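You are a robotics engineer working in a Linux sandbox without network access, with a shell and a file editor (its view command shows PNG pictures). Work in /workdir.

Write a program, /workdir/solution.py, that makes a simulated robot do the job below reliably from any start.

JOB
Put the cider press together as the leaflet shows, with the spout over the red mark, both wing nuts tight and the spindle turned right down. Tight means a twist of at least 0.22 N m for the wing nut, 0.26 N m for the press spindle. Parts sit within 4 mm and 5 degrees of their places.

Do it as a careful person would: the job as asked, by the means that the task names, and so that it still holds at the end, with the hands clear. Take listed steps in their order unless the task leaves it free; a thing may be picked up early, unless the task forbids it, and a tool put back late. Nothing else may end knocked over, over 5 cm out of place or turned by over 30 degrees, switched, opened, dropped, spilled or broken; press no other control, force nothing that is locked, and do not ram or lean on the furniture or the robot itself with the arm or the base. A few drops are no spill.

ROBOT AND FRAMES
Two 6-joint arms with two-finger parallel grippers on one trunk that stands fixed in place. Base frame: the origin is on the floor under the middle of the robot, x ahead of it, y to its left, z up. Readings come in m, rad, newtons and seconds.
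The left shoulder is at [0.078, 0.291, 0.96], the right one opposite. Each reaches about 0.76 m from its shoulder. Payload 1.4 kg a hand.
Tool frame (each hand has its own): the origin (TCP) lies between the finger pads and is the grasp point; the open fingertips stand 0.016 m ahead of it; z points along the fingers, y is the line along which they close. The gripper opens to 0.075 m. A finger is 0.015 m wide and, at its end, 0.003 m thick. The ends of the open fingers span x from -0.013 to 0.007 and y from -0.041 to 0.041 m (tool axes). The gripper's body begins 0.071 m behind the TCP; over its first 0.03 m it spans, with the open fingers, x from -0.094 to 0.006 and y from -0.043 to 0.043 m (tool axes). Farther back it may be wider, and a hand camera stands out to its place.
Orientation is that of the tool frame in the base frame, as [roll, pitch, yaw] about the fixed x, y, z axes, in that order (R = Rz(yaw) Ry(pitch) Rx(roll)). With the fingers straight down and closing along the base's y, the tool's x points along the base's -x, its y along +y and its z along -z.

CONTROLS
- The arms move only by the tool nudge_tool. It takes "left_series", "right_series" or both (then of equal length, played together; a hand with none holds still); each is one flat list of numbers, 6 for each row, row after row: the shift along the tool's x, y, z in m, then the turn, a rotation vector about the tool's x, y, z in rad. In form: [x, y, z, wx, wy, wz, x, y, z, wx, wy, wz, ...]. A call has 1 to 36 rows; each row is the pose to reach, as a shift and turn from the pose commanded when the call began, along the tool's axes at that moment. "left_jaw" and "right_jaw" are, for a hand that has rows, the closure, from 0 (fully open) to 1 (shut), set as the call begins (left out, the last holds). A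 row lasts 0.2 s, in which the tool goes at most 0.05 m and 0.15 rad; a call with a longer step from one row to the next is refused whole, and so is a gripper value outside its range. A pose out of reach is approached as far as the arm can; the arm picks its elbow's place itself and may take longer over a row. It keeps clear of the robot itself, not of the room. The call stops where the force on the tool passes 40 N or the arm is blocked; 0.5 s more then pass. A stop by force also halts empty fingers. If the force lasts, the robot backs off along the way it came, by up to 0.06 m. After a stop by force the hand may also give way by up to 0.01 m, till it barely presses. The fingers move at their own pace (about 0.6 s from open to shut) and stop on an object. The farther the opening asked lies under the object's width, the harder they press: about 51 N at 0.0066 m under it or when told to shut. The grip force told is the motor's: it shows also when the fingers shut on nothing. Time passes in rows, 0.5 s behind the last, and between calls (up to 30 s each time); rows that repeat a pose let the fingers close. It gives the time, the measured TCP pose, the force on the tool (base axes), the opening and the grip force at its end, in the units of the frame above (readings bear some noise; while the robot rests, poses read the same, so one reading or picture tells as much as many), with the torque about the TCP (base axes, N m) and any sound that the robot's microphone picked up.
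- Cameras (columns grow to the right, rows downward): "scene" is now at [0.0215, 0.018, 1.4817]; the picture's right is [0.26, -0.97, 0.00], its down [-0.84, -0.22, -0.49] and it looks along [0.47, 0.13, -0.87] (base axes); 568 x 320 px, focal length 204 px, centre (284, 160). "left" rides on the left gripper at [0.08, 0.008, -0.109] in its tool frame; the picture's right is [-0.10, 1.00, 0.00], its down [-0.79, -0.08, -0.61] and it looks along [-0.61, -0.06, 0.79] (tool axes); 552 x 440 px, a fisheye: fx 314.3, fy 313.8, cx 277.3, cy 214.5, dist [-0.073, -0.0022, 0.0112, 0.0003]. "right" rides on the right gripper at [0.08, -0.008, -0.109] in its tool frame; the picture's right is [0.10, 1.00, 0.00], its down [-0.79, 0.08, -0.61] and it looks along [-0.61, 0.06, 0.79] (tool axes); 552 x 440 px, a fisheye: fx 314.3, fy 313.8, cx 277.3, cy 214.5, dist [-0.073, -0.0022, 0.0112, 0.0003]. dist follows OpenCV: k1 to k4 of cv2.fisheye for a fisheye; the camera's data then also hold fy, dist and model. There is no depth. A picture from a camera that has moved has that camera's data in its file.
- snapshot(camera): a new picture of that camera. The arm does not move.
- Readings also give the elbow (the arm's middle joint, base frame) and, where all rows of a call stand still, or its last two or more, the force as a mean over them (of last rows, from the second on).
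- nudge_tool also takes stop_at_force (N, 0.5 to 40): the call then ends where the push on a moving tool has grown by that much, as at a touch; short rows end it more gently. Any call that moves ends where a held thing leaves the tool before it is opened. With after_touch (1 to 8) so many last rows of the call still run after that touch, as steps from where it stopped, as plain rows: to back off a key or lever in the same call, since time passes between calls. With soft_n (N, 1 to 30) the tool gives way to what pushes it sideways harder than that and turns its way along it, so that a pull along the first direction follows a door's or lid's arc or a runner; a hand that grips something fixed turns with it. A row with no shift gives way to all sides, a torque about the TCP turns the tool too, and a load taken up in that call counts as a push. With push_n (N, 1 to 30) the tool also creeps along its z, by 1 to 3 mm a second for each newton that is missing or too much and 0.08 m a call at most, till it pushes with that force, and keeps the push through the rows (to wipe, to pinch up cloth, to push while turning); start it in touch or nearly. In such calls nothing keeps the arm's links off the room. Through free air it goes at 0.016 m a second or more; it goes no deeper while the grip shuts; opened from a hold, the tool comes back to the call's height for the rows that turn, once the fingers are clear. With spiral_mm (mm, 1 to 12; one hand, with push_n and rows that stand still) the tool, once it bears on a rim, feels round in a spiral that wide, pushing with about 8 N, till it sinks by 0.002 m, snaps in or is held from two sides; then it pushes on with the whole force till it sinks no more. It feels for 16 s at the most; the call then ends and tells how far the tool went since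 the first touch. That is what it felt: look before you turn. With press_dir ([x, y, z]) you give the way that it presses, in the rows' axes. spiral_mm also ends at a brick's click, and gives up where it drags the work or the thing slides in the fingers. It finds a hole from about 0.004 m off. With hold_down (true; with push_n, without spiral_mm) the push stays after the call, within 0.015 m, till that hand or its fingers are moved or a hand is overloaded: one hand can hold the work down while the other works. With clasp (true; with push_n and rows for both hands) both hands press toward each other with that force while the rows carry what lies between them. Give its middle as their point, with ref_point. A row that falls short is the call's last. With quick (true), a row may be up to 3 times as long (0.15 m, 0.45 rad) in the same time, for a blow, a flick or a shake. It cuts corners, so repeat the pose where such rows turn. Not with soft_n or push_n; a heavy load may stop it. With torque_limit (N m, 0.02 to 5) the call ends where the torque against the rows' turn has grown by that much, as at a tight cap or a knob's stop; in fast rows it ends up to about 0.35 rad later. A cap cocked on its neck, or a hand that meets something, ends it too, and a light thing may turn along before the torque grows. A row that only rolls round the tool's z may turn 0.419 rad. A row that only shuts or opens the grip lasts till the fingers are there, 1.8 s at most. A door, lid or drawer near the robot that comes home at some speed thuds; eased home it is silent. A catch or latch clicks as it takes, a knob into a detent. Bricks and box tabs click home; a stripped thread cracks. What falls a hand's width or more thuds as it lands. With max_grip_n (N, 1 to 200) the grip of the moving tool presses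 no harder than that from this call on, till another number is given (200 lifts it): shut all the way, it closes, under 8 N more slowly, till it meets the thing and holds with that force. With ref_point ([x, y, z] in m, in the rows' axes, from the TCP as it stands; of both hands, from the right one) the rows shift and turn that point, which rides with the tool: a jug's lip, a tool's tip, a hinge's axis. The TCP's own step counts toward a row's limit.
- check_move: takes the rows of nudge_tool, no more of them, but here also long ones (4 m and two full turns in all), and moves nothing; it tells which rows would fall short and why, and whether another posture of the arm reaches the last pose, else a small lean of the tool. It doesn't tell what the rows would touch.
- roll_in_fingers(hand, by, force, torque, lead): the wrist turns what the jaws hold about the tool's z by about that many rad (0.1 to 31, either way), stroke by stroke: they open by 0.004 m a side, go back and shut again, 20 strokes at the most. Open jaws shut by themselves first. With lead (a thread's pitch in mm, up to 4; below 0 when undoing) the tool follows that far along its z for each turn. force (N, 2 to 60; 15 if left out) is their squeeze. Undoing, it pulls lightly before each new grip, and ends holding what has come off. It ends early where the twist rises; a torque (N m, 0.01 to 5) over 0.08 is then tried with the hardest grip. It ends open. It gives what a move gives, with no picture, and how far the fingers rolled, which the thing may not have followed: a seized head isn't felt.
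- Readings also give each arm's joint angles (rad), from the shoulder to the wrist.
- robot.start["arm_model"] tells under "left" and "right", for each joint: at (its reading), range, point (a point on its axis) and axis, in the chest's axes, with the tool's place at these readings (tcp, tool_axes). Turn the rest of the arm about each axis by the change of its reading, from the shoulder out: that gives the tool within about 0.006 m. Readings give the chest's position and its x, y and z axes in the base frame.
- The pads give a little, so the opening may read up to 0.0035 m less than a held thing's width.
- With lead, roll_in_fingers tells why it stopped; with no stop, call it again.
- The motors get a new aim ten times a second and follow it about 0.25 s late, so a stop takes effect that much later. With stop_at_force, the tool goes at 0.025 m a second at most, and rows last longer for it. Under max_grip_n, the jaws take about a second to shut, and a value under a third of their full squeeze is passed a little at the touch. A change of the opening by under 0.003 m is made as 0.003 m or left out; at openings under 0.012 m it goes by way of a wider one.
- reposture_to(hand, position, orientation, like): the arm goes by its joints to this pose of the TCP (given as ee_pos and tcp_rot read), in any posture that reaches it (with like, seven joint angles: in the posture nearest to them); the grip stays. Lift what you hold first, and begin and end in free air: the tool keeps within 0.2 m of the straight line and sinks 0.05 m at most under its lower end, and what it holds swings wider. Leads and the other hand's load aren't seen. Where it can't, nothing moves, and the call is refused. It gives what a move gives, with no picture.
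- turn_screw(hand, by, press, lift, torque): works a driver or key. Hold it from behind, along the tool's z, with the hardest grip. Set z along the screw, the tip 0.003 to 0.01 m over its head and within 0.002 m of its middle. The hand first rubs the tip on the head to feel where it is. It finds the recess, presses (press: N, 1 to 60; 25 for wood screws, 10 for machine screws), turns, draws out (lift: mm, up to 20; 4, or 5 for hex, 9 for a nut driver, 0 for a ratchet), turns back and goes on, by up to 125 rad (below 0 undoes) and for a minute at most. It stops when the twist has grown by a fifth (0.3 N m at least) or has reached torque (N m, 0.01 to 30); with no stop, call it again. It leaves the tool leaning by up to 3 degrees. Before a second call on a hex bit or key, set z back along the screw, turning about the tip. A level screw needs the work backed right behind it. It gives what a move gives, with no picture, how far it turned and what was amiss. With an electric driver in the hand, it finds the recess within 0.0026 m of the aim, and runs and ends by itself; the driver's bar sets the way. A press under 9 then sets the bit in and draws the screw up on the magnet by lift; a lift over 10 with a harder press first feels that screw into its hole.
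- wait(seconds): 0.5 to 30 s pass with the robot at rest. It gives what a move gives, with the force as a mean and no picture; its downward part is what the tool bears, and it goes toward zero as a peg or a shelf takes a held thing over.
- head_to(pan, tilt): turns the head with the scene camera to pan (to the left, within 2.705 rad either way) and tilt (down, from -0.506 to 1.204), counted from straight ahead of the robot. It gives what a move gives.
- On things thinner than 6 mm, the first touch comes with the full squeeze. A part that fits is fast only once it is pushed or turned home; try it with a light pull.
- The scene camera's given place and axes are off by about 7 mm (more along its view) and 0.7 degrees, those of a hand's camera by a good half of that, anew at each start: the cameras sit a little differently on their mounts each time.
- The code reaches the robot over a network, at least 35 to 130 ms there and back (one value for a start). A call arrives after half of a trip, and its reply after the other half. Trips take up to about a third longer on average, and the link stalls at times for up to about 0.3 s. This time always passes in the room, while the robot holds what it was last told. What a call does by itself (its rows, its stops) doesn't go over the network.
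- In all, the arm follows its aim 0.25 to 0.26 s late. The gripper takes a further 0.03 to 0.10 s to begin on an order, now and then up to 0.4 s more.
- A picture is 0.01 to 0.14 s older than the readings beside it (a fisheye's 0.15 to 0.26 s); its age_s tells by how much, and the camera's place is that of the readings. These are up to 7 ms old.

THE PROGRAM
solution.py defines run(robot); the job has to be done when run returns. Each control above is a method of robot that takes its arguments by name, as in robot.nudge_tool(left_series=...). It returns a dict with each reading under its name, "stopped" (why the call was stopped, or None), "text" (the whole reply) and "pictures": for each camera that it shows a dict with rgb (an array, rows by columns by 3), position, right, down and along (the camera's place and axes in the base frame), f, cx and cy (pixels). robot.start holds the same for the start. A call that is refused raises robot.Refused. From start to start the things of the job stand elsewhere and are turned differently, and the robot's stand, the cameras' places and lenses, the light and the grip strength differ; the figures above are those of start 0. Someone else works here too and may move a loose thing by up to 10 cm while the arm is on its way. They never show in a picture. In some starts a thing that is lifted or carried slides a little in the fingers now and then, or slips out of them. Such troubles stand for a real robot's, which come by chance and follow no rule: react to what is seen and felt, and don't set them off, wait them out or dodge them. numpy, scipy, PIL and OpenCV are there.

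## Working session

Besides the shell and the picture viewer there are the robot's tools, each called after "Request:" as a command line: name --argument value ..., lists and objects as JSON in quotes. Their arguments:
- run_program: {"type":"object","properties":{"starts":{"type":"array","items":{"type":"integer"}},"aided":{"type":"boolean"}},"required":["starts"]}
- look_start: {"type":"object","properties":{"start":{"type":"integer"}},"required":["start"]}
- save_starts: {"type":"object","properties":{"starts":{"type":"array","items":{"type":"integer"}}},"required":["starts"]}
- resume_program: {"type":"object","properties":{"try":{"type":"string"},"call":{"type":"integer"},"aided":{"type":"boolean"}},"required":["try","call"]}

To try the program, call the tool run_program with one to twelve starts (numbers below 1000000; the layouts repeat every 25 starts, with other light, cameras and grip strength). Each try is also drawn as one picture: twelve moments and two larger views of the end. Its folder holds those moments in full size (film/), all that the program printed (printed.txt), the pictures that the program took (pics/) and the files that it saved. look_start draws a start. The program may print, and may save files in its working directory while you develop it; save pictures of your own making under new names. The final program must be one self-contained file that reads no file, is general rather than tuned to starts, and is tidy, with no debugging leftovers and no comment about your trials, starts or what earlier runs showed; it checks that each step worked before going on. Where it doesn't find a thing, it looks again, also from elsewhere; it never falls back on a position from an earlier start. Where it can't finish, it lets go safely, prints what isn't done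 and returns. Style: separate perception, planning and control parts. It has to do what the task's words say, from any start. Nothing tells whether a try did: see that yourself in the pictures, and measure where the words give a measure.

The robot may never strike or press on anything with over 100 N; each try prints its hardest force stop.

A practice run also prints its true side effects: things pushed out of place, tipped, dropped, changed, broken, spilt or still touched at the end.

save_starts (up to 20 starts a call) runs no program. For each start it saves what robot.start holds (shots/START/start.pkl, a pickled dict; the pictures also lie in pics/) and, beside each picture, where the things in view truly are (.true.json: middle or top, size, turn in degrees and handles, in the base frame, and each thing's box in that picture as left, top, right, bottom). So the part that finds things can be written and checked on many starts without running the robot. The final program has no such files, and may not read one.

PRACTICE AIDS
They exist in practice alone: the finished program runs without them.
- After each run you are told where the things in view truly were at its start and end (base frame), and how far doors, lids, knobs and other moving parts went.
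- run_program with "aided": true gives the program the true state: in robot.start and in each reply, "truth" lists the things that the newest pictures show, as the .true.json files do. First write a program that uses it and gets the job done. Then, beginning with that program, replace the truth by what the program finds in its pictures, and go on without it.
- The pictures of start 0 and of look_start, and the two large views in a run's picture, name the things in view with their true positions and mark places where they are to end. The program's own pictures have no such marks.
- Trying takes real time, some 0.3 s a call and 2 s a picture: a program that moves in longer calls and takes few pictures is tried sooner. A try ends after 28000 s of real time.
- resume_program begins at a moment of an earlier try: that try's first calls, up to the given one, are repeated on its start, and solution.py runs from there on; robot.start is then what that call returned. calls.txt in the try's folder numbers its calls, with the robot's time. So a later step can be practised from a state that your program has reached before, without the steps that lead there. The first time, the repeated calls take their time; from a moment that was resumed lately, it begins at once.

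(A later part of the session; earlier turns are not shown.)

```bash
cd /workdir && wc -l src/*.py && cat src/50_job.py
```

```text
   238 src/00_geometry.py
   390 src/10_models.py
   647 src/20_perception.py
   584 src/30_planning.py
   138 src/40_control.py
   536 src/50_job.py
  2533 total


# ======================================================================== the job

NEAR_HANDS = np.array([(0.43, -0.03), (0.3, 0.48)])             # middle and half axes of the area searched first
WAY_IN = dict(board=(0.0095, 0.006), spindle=(0.006, 0.001))    # how far a part is tried in, and has to go in

# Before a part's turn: the earlier parts that are straightened, if they lie farther than this from their seats.
STRAIGHTENED = dict(basket=dict(pan=0.003), board=dict(basket=0.003), block=dict(basket=0.003, board=0.003),
                    beam=dict(block=0.0021), spindle=dict(block=0.0028))


class Assembly:
    """The steps of the job, each checked by the cameras before the next begins."""

    SNUG, TIGHT = 0.17, 0.4         # the twists, in N m, at which quick and slow strokes end

    def __init__(self, robot):
        self.robot, self.world = robot, World()
        self.hands = {side: Hand(robot, self.world, side) for side in self.world.arms}
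        self.finder, self.planner = Finder(self.world), Planner(self.world)
        self.busy, self.grasp, self.source = "left", None, None     # the source is where the held part lay
        self.mended = []        # the parts that have needed straightening during this step, once for each time

    # ---- getting about and looking

    def go(self, hand, T, opening=None):
        """Takes a free way to the pose. Fingers that are still beside a thing get clear before they open or close."""
        if opening is not None and self.planner.hemmed(hand.side, opening):
            self.rise(hand)
        q, margin = hand.arm.joints(T)
        if margin < 0:
            raise Trouble(f"a pose is out of the {hand.side} arm's reach")
        route = Route(self.planner, hand.side, q, hand.opening if opening is None else opening)
        path = route.find()
        hand.travel(path, min(2.5 * route.berth, 0.025 if route.load else 0.04), opening)

    def rise(self, hand):
        self.go(hand, hand.arm.overhead(*hand.tool[:2, 3], HIGH))

    def park(self, hand):
        T = hand.arm.overhead(0.22, 0.5 * hand.arm.sign, HIGH)
        if gap(hand.tool, T)[0] > 0.05:
            self.go(hand, T, OPEN)

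    def use(self, side):
        """The hand of that side, with the other one out of its way."""
        for hand in self.hands.values():
            if hand.side != side:
                self.park(hand)
        self.busy = side
        return self.hands[side]

    def picture(self, hand):
        picture = hand.look()
        picture.leave_out(gripper_shape(hand.opening), self.world.mounts[hand.side], 0.0015)
        return picture

    def look(self, hand, *expected, picture=None, least=World.AGREES):
        """Learns from a picture, and makes sure that the things are about where they are expected."""
        self.world.observe(hand.side, picture or self.picture(hand), expected)
        for body in expected:
            witnesses = [other for other in self.world.known() if other.fitted] if body.kind == "frame" else [body]
            if body.support is not None and max(other.support or 0 for other in witnesses) < least:
                raise Trouble(f"the {body.kind} isn't where it should be", body)

    def inspect(self, body):
        """Looks at a part of the press from above, and from another place than the hand is at."""
        hand = self.hands[self.busy]
        X, camera = apply(body.pose, body.shape.bulk), hand.tool @ self.world.mounts[hand.side]
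        T = self.planner.viewpoint(hand.side, hand.field, X, np.ones(len(X)), [camera[:3, 3]], 0.88)[2]
        if T is not None:
            self.go(hand, T, OPEN)
        self.world.jostle(0.001)
        picture = self.picture(hand)
        for part in self.world.uppermost():
            self.world.doubt(hand.side, picture, part, resting(0.005, 0.15))
        self.look(hand, self.world["frame"], picture=picture)

    # ---- finding the things

    def get_ready(self):
        """Takes both hands out of the head camera's view, and finds the tall things with it."""
        for hand in self.hands.values():
            x, y, z = hand.tool[:3, 3]
            raised = hand.arm.joints(hand.arm.overhead(x, y, max(z, 1.04)))[0]
            hand.travel(np.linspace(hand.joints, raised, 20), opening=OPEN)
        for hand in self.hands.values():
            first = hand.look()
            self.park(hand)
            hand.learn_mount([first, hand.look()])
        for pan, tilt in ((0.15, 1.0), (0.0, 0.9), (0.35, 1.15), (-0.15, 1.1)):
            self.robot.head_to(pan=pan, tilt=tilt)
            self.robot.wait(seconds=0.5)
            self.finder.search("scene", Picture(self.robot.snapshot(camera="scene")["pictures"]["scene"]))
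            if self.world["frame"].pose is not None and self.world["leaflet"].pose is not None:
                return
        raise Trouble("the frame and the leaflet aren't both to be seen")

    def survey(self, around, reach, first=()):
        """Looks from one place after another, first with the hands named, until each thing is found from two places."""
        spots = grid(WORKPLACE, 0.03, TABLE + 0.015).reshape(-1, 3)
        hope, taken = 0.01 + np.exp(-norm((spots[:, :2] - around[:2]) / reach) ** 4), []
        for count in range(24):
            unsure = [body for body in self.world.bodies if not body.sure]
            if count >= len(first) and not unsure:
                return
            sides = first[count:count + 1] or list(self.hands)
            for body in unsure if count == len(first) + 5 else ():
                body.lies = all_lies_of(body.kind) if body.kind in ORDER else body.lies
            new_hand = count < len(first) and first[count] not in first[:count]
            aims = {body: (not body.sure) + 0.05 * (count < len(first)) + 10 * (new_hand and body.kind == "frame")
                    for body in self.world.known()[:-1]}
            X = np.vstack([spots] + [apply(body.pose, body.shape.marks) for body in aims])
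            missing = sum(body.pose is None for body in unsure)
            weights = np.r_[missing * hope / hope.sum(), np.repeat(list(aims.values()), 6) / 6]
            lowest = 1.0 if first[count:] else 0.88
            _, side, T = max(self.planner.viewpoint(
                side, self.hands[side].field, X, weights * (1 + 0.4 * (side == self.busy)), taken, lowest)
< truncated lines 188-308 >
... gives it a first turn and lets go, unless it is a nut off its rod."""
        hand.slide(shift(z=-0.003) @ goal() @ inv(body.pose), 0.005)
        if body.kind == "nut" and not self.centred(hand, body, goal, 0.002):
            return False
        axis = plumb(self.world.place_of(body))
        run = self.planner.runs(hand.side, body, held_as(body, self.grasp), axis, np.pi)[0][0]
        turned = self.twist(hand, body, run, 0.025, self.SNUG, 0.0025)[0] if run > STEP else 0.0
        if body.kind == "nut" and not self.centred(hand, body, goal, 0.003 if turned > 2 * STEP else 0.0015):
            return False
        started = goal() @ screwed(body.kind, turned)
        self.world.put(body, started, resting(0.0006, 0.1, 0.0015, 0.005), self.world["frame"])
        body.fitted = True
        self.release(hand)
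        self.world.jostle(0.0007)
        return True

    def set_down(self, hand, body, goal):
        """Lowers the body the rest of the way into its seat, and lets go."""
        if body.kind in ("pan", "basket", "board"):
            self.line_up(hand, body, goal, 0.002)
        hand.slide(shift(z=-0.0015) @ goal() @ inv(body.pose), 0.005)
        self.let_go(hand, body, goal(), self.world["frame"])
        return True

    def seat(self, hand, body):
        """Brings the held body into the press. Tells whether the hand gets it there as it holds it."""
        frame, finish = self.world["frame"], self.start_screw if body.kind in THREADS else self.set_down
        for attempt in range(6 if body.kind in THREADS else 4):
            poses, entry = seats(self.world, body)
            index = self.planner.best_place(body, self.grasp, poses, entry + HOVER)
            if index is None:
                break

            def goal():
                return seats(self.world, body)[0][index]

            self.go(hand, shift(z=entry + HOVER) @ goal() @ inv(body.pose))
            self.world.slide(body, 0.0005, 0.015)
            self.look(hand, body, frame)
            shallow = entry < 0.004
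            aside = 0.0009 * np.sqrt(0 if shallow else attempt) * apply(turn(EZ, 2.4 * attempt), EX)
            self.line_up(hand, body, goal, entry + 0.003, aside)
            if (shallow or self.enters(hand, body, goal, entry, aside)) and finish(hand, body, goal):
                return True
            hand.glide(shift(z=HOVER) @ hand.tool, 0.005)
            self.world.jostle(0.001)
            self.look(hand, body, frame)
        return False

    def set_aside(self, hand, body, spot=None):
        """Lays the held body on the table, at the given spot if the hand gets it there."""
        spot = self.planner.resting_place(body, self.grasp, spot)
        self.go(hand, shift(z=LIFT) @ spot @ inv(body.pose))
        self.look(hand, body, least=0)
        hand.glide(shift(z=0.004) @ spot @ inv(body.pose), 0.008)
        hand.slide(shift(z=-0.0015) @ spot @ inv(body.pose), 0.005)
        self.let_go(hand, body, spot)
        body.sure &= not propped(body.kind, spot)

    def let_go(self, hand, body, rest, base=None):
        """Lets go of the body, and looks whether it has come to rest as it should or lies askew."""
        world, left = self.world, self.world.place_of(body)
        world.put(body, left)
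        hand.relax()
        self.release(hand)
        world.jostle(0.0007 if base else 0.0)
        picture = self.picture(hand)
        world.lay(body, shift(*(left - rest)[:2, 3]) @ rest, resting(0.0015, 0.03, 0.0005, 0.005), base)
        world.doubt(hand.side, picture, body, [0.003, 0.003, 0.003, 0.1, 0.1, 0.05])
        for other in world.parts() if base else ():
            if other.fitted and other.kind in STACK:
                world.doubt(hand.side, picture, other, resting(0.002, 0.002 / other.shape.radius))
        body.fitted = base is not None
        self.look(hand, *([base] if base else []), body, picture=picture)

    def shift_home(self, hand, body, move):
        """Slides a part of the stack, with what lies on it, into its seat."""
        world, frame, above = self.world, self.world["frame"], STACK[STACK.index(body.kind) + 1:]
        riders = {other: inv(body.pose) @ other.pose for other in world.parts() if other.fitted and other.kind in above}
        home = inv(frame.pose) @ move.goal
        self.grab(hand, body, move.grasp)
        try:
            for _ in range(5):
                self.bring(hand, body, shift(z=0.0005) @ frame.pose @ home, 0.001)
                for other, T in riders.items():
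                    world.put(other, world.place_of(body) @ T, resting(0.002, 0.04, 0.001, 0.01), frame)
                self.look(hand)
                if norm((world.place_of(body) - frame.pose @ home)[:2, 3]) < 0.0009:
                    break
        finally:
            self.let_go(hand, body, frame.pose @ home, frame)

    def strays(self, body, distance, angle=0.058, creep=CREEP / 2):
        """Whether the body lies farther than that from its seat, or too high, tilted or turned."""
        miss = to_twist(inv(nearest_seat(self.world, body, creep)) @ body.pose)
        return norm(miss[:2]) > distance or miss[2] > max(distance, 0.002) or max(norm(miss[3:5]), abs(miss[5])) > angle

    def seen_astray(self, body, *limits):
        """Whether a part in the press strays, also at a look from above."""
        if body.fitted and self.strays(body, *limits):
            self.inspect(body)
        return body.fitted and self.strays(body, *limits)

    def sits(self, body):
        """Whether the body is seen in its seat, after a second look from above."""
        support = body.support or 0
        self.inspect(body)
        return max(support, body.support or 0) >= World.AGREES and not self.strays(body, 0.0022)

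    def carry(self, body):
        """One move of the body: into the press if it can be had so, or else to a spot from which it can."""
        righted = body.fallen
        move = self.planner.righting(body) if righted else self.planner.transfer(body)
        if move is None:
            haul = None if body.fitted else self.planner.haul(body, (1.0, 0.6, 0.25))
            if haul is None:
                raise Trouble(f"no hand gets at the {body.kind}", body)
            return self.haul(body, haul)
        hand = self.use(move.side)
        self.pick(hand, body, move.grasp)
        if not move.final:
            self.set_aside(hand, body, move.goal)
            body.sure &= not righted
        elif not self.seat(hand, body):
            self.source = None
            raise Trouble(f"the {body.kind} doesn't go in as it is held", tries=3)

    # ---- screws

    def twist(self, hand, body, angle, speed, limit, push=0.0):
        """Turns the pinched screw clockwise. Returns by how much, and whether the twist reached the limit."""
        axis, before = plumb(self.world.place_of(body)), hand.tool
        share = np.linspace(0, 1, 25)[1:]
        way = shift(z=-push * np.minimum(8 * share, 1)) @ axis @ screwed(body.kind, share * angle) @ inv(axis) @ before
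        within_reach = np.cumprod(hand.arm.joints(way)[1] > 0.003).sum()
        stopped = hand.follow(way[:max(within_reach, 1)], speed, torque_limit=limit)
        return angle / 2 + wrap(-yaw_of(hand.tool @ inv(before)) - angle / 2), "torque grew" in (stopped or "")

    def see_screw(self, hand, body):
        """Looks at a screw on its thread. If it isn't seen as expected, all its heights and turns are tried."""
        picture, frame = self.picture(hand), self.world["frame"]
        self.look(hand, frame, picture=picture)
        if body.support is not None and body.support < World.AGREES + 0.1:
            likely, home = nearest_seat(self.world, body), TABLE + THREADS[body.kind].home
            poses = [upright(*likely[:2, 3], z, yaw_of(likely) + angle)
                     for z in np.arange(likely[2, 3], home - 0.002, -0.003) for angle in np.arange(10) * np.pi / 10]
            self.world.choose(hand.side, picture, body, poses, resting(0.0006, 0.1, 0.0012, 0.005), frame)
            self.look(hand, body, picture=picture)

    def stroke(self, body, most, speed, limit, push):
        """Pinches the screw, turns it as far as the arm or the limit lets, and lets go."""
        side, grasp, run = self.planner.stroke(body, most, self.busy)
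        hand = self.use(side)
        self.go(hand, shift(z=CLEAR) @ plumb(body.pose) @ grasp.pose, grasp.opening)
        self.see_screw(hand, body)
        self.grasp = grasp
        hand.glide(plumb(body.pose) @ grasp.pose, 0.008, 0.0012)
        self.pinch(hand, body, grasp)
        turned, firm = self.twist(hand, body, run - 0.03, speed, limit, push)
        held = abs(hand.opening - grasp.width + 0.001) < 0.0035
        self.release(hand, CLEAR)
        after = plumb(body.pose) @ screwed(body.kind, turned)
        after[:2, 3] = nearest_seat(self.world, body)[:2, 3]
        self.world.put(body, after, resting(0.0004, 0.06 if held else 0.3, 0.0008, 0.004), self.world["frame"])
        self.world.jostle(0.00005)
        return turned, firm and held

    def screw_down(self, body):
        """Turns the screw till it is home and holds against the full twist. Tells whether it does."""
        thread, total, snug = THREADS[body.kind], 0.0, False
        most = 2 * np.pi * (3 + (body.pose[2, 3] - TABLE - thread.home) / thread.pitch)
        for _ in range(80):
            if snug:
                turned, firm = self.stroke(body, 0.9, 0.008, self.TIGHT, 0.0)
            else:
                turned, firm = self.stroke(body, 3.4, 0.035, self.SNUG, 0.0025 if total < 7 else 0.0005)
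            total += turned
            if snug and firm and body.pose[2, 3] - TABLE < thread.home + 0.003:
                return True
            snug = firm
            if total > most and not firm:
                return False
        raise Trouble(f"the {body.kind} doesn't get tight")

    # ---- the whole

    def free_hands(self):
        """Puts back what a hand holds, or else draws the hand away from what it was at."""
        hand = self.hands[self.busy]
        if self.world.load(hand.side):
            self.set_aside(hand, self.world.load(hand.side), self.source)
        elif self.grasp:
            self.release(hand)

    def recover(self, troubled=False):
        """Frees the hands, finds what is lost, and after a trouble makes sure that the press stands where it stood."""
        self.free_hands()
        lost = [body for body in self.world.known() if not body.sure]
        if lost:
            self.rise(self.hands[self.busy])
            around = lost[0].pose[:3, 3]
            for body in lost:
                self.finder.forget(body)
            self.survey(around, 0.13)
        elif not all(body.sure for body in self.world.bodies):
            due = next((body for body in self.world.parts() if not body.fitted), None)
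            if due and due.pose is None and self.world["frame"].sure:
                self.search_press(due)
            self.survey(*NEAR_HANDS)
        elif troubled:
            self.inspect(self.world["frame"])

    def keep_at(self, task, body, patience):
        """Takes the task up again after each trouble. A part in the press counts as lost at the third miss."""
        self.planner.shunned, missed, tries, troubled = [], [], 0, False
        while tries < patience:
            try:
                self.recover(troubled)
                troubled = False
                if task(body):
                    return
                tries += 1
            except Trouble as trouble:
                print(f"Trying again: {trouble}.")
                tries, troubled = tries + trouble.tries, True
                self.planner.shunned.append(self.hands[self.busy].tool)
                missed += [lost for lost in trouble.lost if lost.fitted]
                for lost in trouble.lost:
                    lost.sure = lost.fitted and lost.kind != "frame" and missed.count(lost) < 3
        raise Trouble(f"the {body.kind} didn't get into its place")

    def fit(self, body):
        """Tells whether the part is in its seat, a screw after turning it tight. If not, carries it one move on."""
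        if body.fitted and (self.screw_down(body) if body.kind in THREADS else self.sits(body)):
            return True
        limits = {} if body.fitted else STRAIGHTENED.get(body.kind, {})
        if not any(self.straighten(other, limit) for kind, limit in limits.items() for other in self.world.all(kind)):
            self.carry(body)
        return False

    def fetch(self, body):
        """Hauls a later part nearer, if a hand gets at it now."""
        haul = self.planner.haul(body, (1.0, 0.6))
        if haul:
            self.haul(body, haul)
        return True

    def straighten(self, body, limit):
        """Shifts a part of the stack back into its seat if it has been moved, and tells whether it did."""
        if not body.fitted or not self.strays(body, limit) or self.mended.count(body) == 5:
            return False
        self.mended.append(body)
        move = self.seen_astray(body, limit) and self.planner.handle(body)
        if move:
            self.shift_home(self.use(move.side), body, move)
            self.inspect(body)
        return bool(move)

    def withdraw(self):
        for action in [self.free_hands] + [functools.partial(self.park, hand) for hand in self.hands.values()]:
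            try:
                action()
            except Trouble as trouble:
                print(f"While withdrawing: {trouble}.")

    def step(self, body, barred):
        """Fits a part, after fetching those later ones that the hands couldn't get at once their turn has come."""
        for other in barred:
            with contextlib.suppress(Trouble):
                self.keep_at(self.fetch, other, 5)
        self.mended = []
        self.keep_at(self.fit, body, 40)

    def build(self):
        steps = self.world.parts()
        try:
            self.get_ready()
            with contextlib.suppress(Trouble):
                self.survey(*NEAR_HANDS, ["right"] * 3 + ["left"] * 3)
            self.recover()
            self.world.table()
            barred = steps[1:]
            while steps:
                barred = [body for body in barred if body is not steps[0] and self.planner.barred(body)]
                self.step(steps[0], barred)
                steps = [body for body in self.world.parts() if not body.fitted]
            stack = [body for body in self.world.parts() if body.kind in STACK]
            astray = [body.kind for body in stack if self.seen_astray(body, 0.004, 5 * DEG, 0)]
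            print(f"Not done: out of its seat by now: {', '.join(astray)}." if astray else
                  "The press is put together, and both nuts and the spindle are tight.")
        except Trouble as trouble:
            print(f"Giving up: {trouble}. Not done: {', '.join(body.kind for body in steps) or 'the last check'}.")
        self.withdraw()


def run(robot):
    Assembly(robot).build()
```

```bash
cd /workdir && sed -n 108,245p src/50_job.py
```

```text
            sides = first[count:count + 1] or list(self.hands)
            for body in unsure if count == len(first) + 5 else ():
                body.lies = all_lies_of(body.kind) if body.kind in ORDER else body.lies
            new_hand = count < len(first) and first[count] not in first[:count]
            aims = {body: (not body.sure) + 0.05 * (count < len(first)) + 10 * (new_hand and body.kind == "frame")
                    for body in self.world.known()[:-1]}
            X = np.vstack([spots] + [apply(body.pose, body.shape.marks) for body in aims])
            missing = sum(body.pose is None for body in unsure)
            weights = np.r_[missing * hope / hope.sum(), np.repeat(list(aims.values()), 6) / 6]
            lowest = 1.0 if first[count:] else 0.88
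            _, side, T = max(self.planner.viewpoint(
                side, self.hands[side].field, X, weights * (1 + 0.4 * (side == self.busy)), taken, lowest)
                for side in sides)
            if T is None:
                break
            hand = self.use(side)
            self.go(hand, T, OPEN)
            picture = self.picture(hand)
            self.finder.search(side, picture)
            taken.append(picture.pose[:3, 3])
            hope *= 1 - 0.9 * self.planner.sight(hand.field, picture.pose[None], spots, hidden=True)[0]
        raise Trouble("not found: " + ", ".join(body.kind for body in self.world.bodies if not body.sure), tries=8)

    def search_press(self, body):
        """Looks whether a missing part lies in its seat, or nearly so."""
        hand, frame = self.hands[self.busy], self.world["frame"]
        self.inspect(frame)
        picture, poses = self.picture(hand), seats(self.world, body)[0]
        self.world.choose(hand.side, picture, body, poses, resting(0.004, 0.15, 0.003, 0.02), frame)
        if self.world.try_fit(hand.side, picture, body)[2] > max(CLEARLY[body.kind], 0.55):
            body.fitted = body.sure = True
            self.look(hand, body, picture=picture)
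        else:
            self.finder.forget(body)

    # ---- taking and placing

    def reach_for(self, hand, body, grasp, approach, least_ease):
        """Takes the open hand to the body; approach(share) is its pose with that share of the way in still to go."""
        self.go(hand, approach(1), grasp.opening)
        self.world.shake(body, 0.001, 0.02)
        self.look(hand, body)
        stations = approach(np.array([0, 0.5]))[None]
        if self.planner.rate(hand.side, stations, grasp.opening, [body], least_ease)[0] == np.inf:
            raise Trouble(f"the {body.kind} calls for another grasp")
        self.grasp = grasp
        hand.glide(approach(0.5))
        hand.glide(approach(0), 0.008, 0.002)
        self.look(hand, body, least=0.25)
        if gap(hand.tool, approach(0))[0] > 0.0015:
            hand.glide(approach(0), tolerance=0.0015)

    def pinch(self, hand, body, grasp, play=0.0035):
        if body.fitted and body.kind in THREADS:
            hand.grip(0)
        else:
            hand.ease_shut()
        if abs(hand.opening - grasp.width + 0.001) > play:
            raise Trouble(f"the fingers didn't get the {body.kind}", body)

    def release(self, hand, rise=None):
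        """Opens the fingers as far as they were before the pinch. They rise that far, or else leave by a free way."""
        grasp, self.grasp = self.grasp, None
        hand.grip(grasp.opening)
        hand.back_off(rise * EZ if rise else self.planner.way_out(hand.side))

    def grab(self, hand, body, grasp):
        self.reach_for(hand, body, grasp, lambda share: body.pose @ grasp.pose @ shift(z=-BACK * share), 0.3)
        self.pinch(hand, body, grasp)
        self.source = None if body.fitted else body.pose
        self.world.take(body, hand.side, grasp)

    def pick(self, hand, body, grasp):
        rise = seats(self.world, body)[1] + HOVER if body.fitted else LIFT
        self.grab(hand, body, grasp)
        hand.glide(shift(z=rise) @ hand.tool, 0.008)
        self.look(hand, body)

    def catch(self, hand, body, grasp):
        """Comes down on the body from straight above, and pinches it in a loose grasp."""
        planned = body.pose @ grasp.pose

        def approach(share):
            return shift(z=LIFT * share) @ pose(planned[:3, :3], (body.pose @ grasp.pose)[:3, 3])

        self.reach_for(hand, body, grasp, approach, 0.0)
        self.pinch(hand, body, grasp, 0.0035 + 0.15 * grasp.width)

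    def haul(self, body, haul):
        """Takes the body a short way over the table, as it lies."""
        hand = self.use(haul.side)
        self.catch(hand, body, haul.grasp)
        before, axes = hand.tool, body.level_axes
        legs = [between(A, B, np.arange(1, 5) / 4) for A, B in itertools.pairwise(haul.way @ before)]
        hand.follow(np.vstack(legs), 0.01)
        move = level_move(axes, hand.tool @ inv(before) @ axes)
        hand.relax()
        self.release(hand, LIFT)
        self.world.lay(body, move @ body.pose, resting(0.002, 0.05))
        self.look(hand, body)

    def bring(self, hand, body, goal, tolerance):
        hand.glide(goal @ inv(body.pose), 0.005, tolerance, body.pose[:3, 3])

    def line_up(self, hand, body, goal, height, aside=np.zeros(3)):
        """Holds the body that far above its goal, until a picture shows that it is lined up."""
        for _ in range(5):
            self.bring(hand, body, pose(p=aside + height * EZ) @ goal(), 0.001)
            self.look(hand, body)
            if norm((self.world.place_of(body) - goal())[:2, 3] - aside[:2]) < 0.0009:
                break

    def enters(self, hand, body, goal, entry, aside):
        """Lowers the body a little into its way in, a board also past the other one, and tells whether it went."""
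        depth, least = WAY_IN.get(body.kind, (0.006, 0.0025))
        mouth = pose(p=aside + entry * EZ) @ goal()
        hand.slide(shift(z=-depth) @ mouth @ inv(body.pose), 0.003)
        self.world.slide(body, 0.0005, 0.02)
        self.look(hand, body)
        return (apply(mouth, body.shape.bulk) - apply(self.world.place_of(body), body.shape.bulk))[:, 2].min() > least

    def centred(self, hand, body, goal, tolerance):
        """Shifts a nut that bears on its rod toward the axis, and tells whether a picture shows it that near."""
        for tries_left in (2, 1, 0):
            self.world.slide(body, 0.0003, 0.01)
            self.look(hand, body)
            miss = (self.world.place_of(body) - goal())[:3, 3] * [1, 1, 0]
            if norm(miss) < 0.0014 or norm(miss) > 0.006 or not tries_left:
                return norm(miss) < tolerance
            hand.send([pose(p=-0.8 * miss) @ hand.aim] * 2)

    def start_screw(self, hand, body, goal):
        """Presses the screw on its thread, gives it a first turn and lets go, unless it is a nut off its rod."""
        hand.slide(shift(z=-0.003) @ goal() @ inv(body.pose), 0.005)
        if body.kind == "nut" and not self.centred(hand, body, goal, 0.002):
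            return False
        axis = plumb(self.world.place_of(body))
        run = self.planner.runs(hand.side, body, held_as(body, self.grasp), axis, np.pi)[0][0]
```

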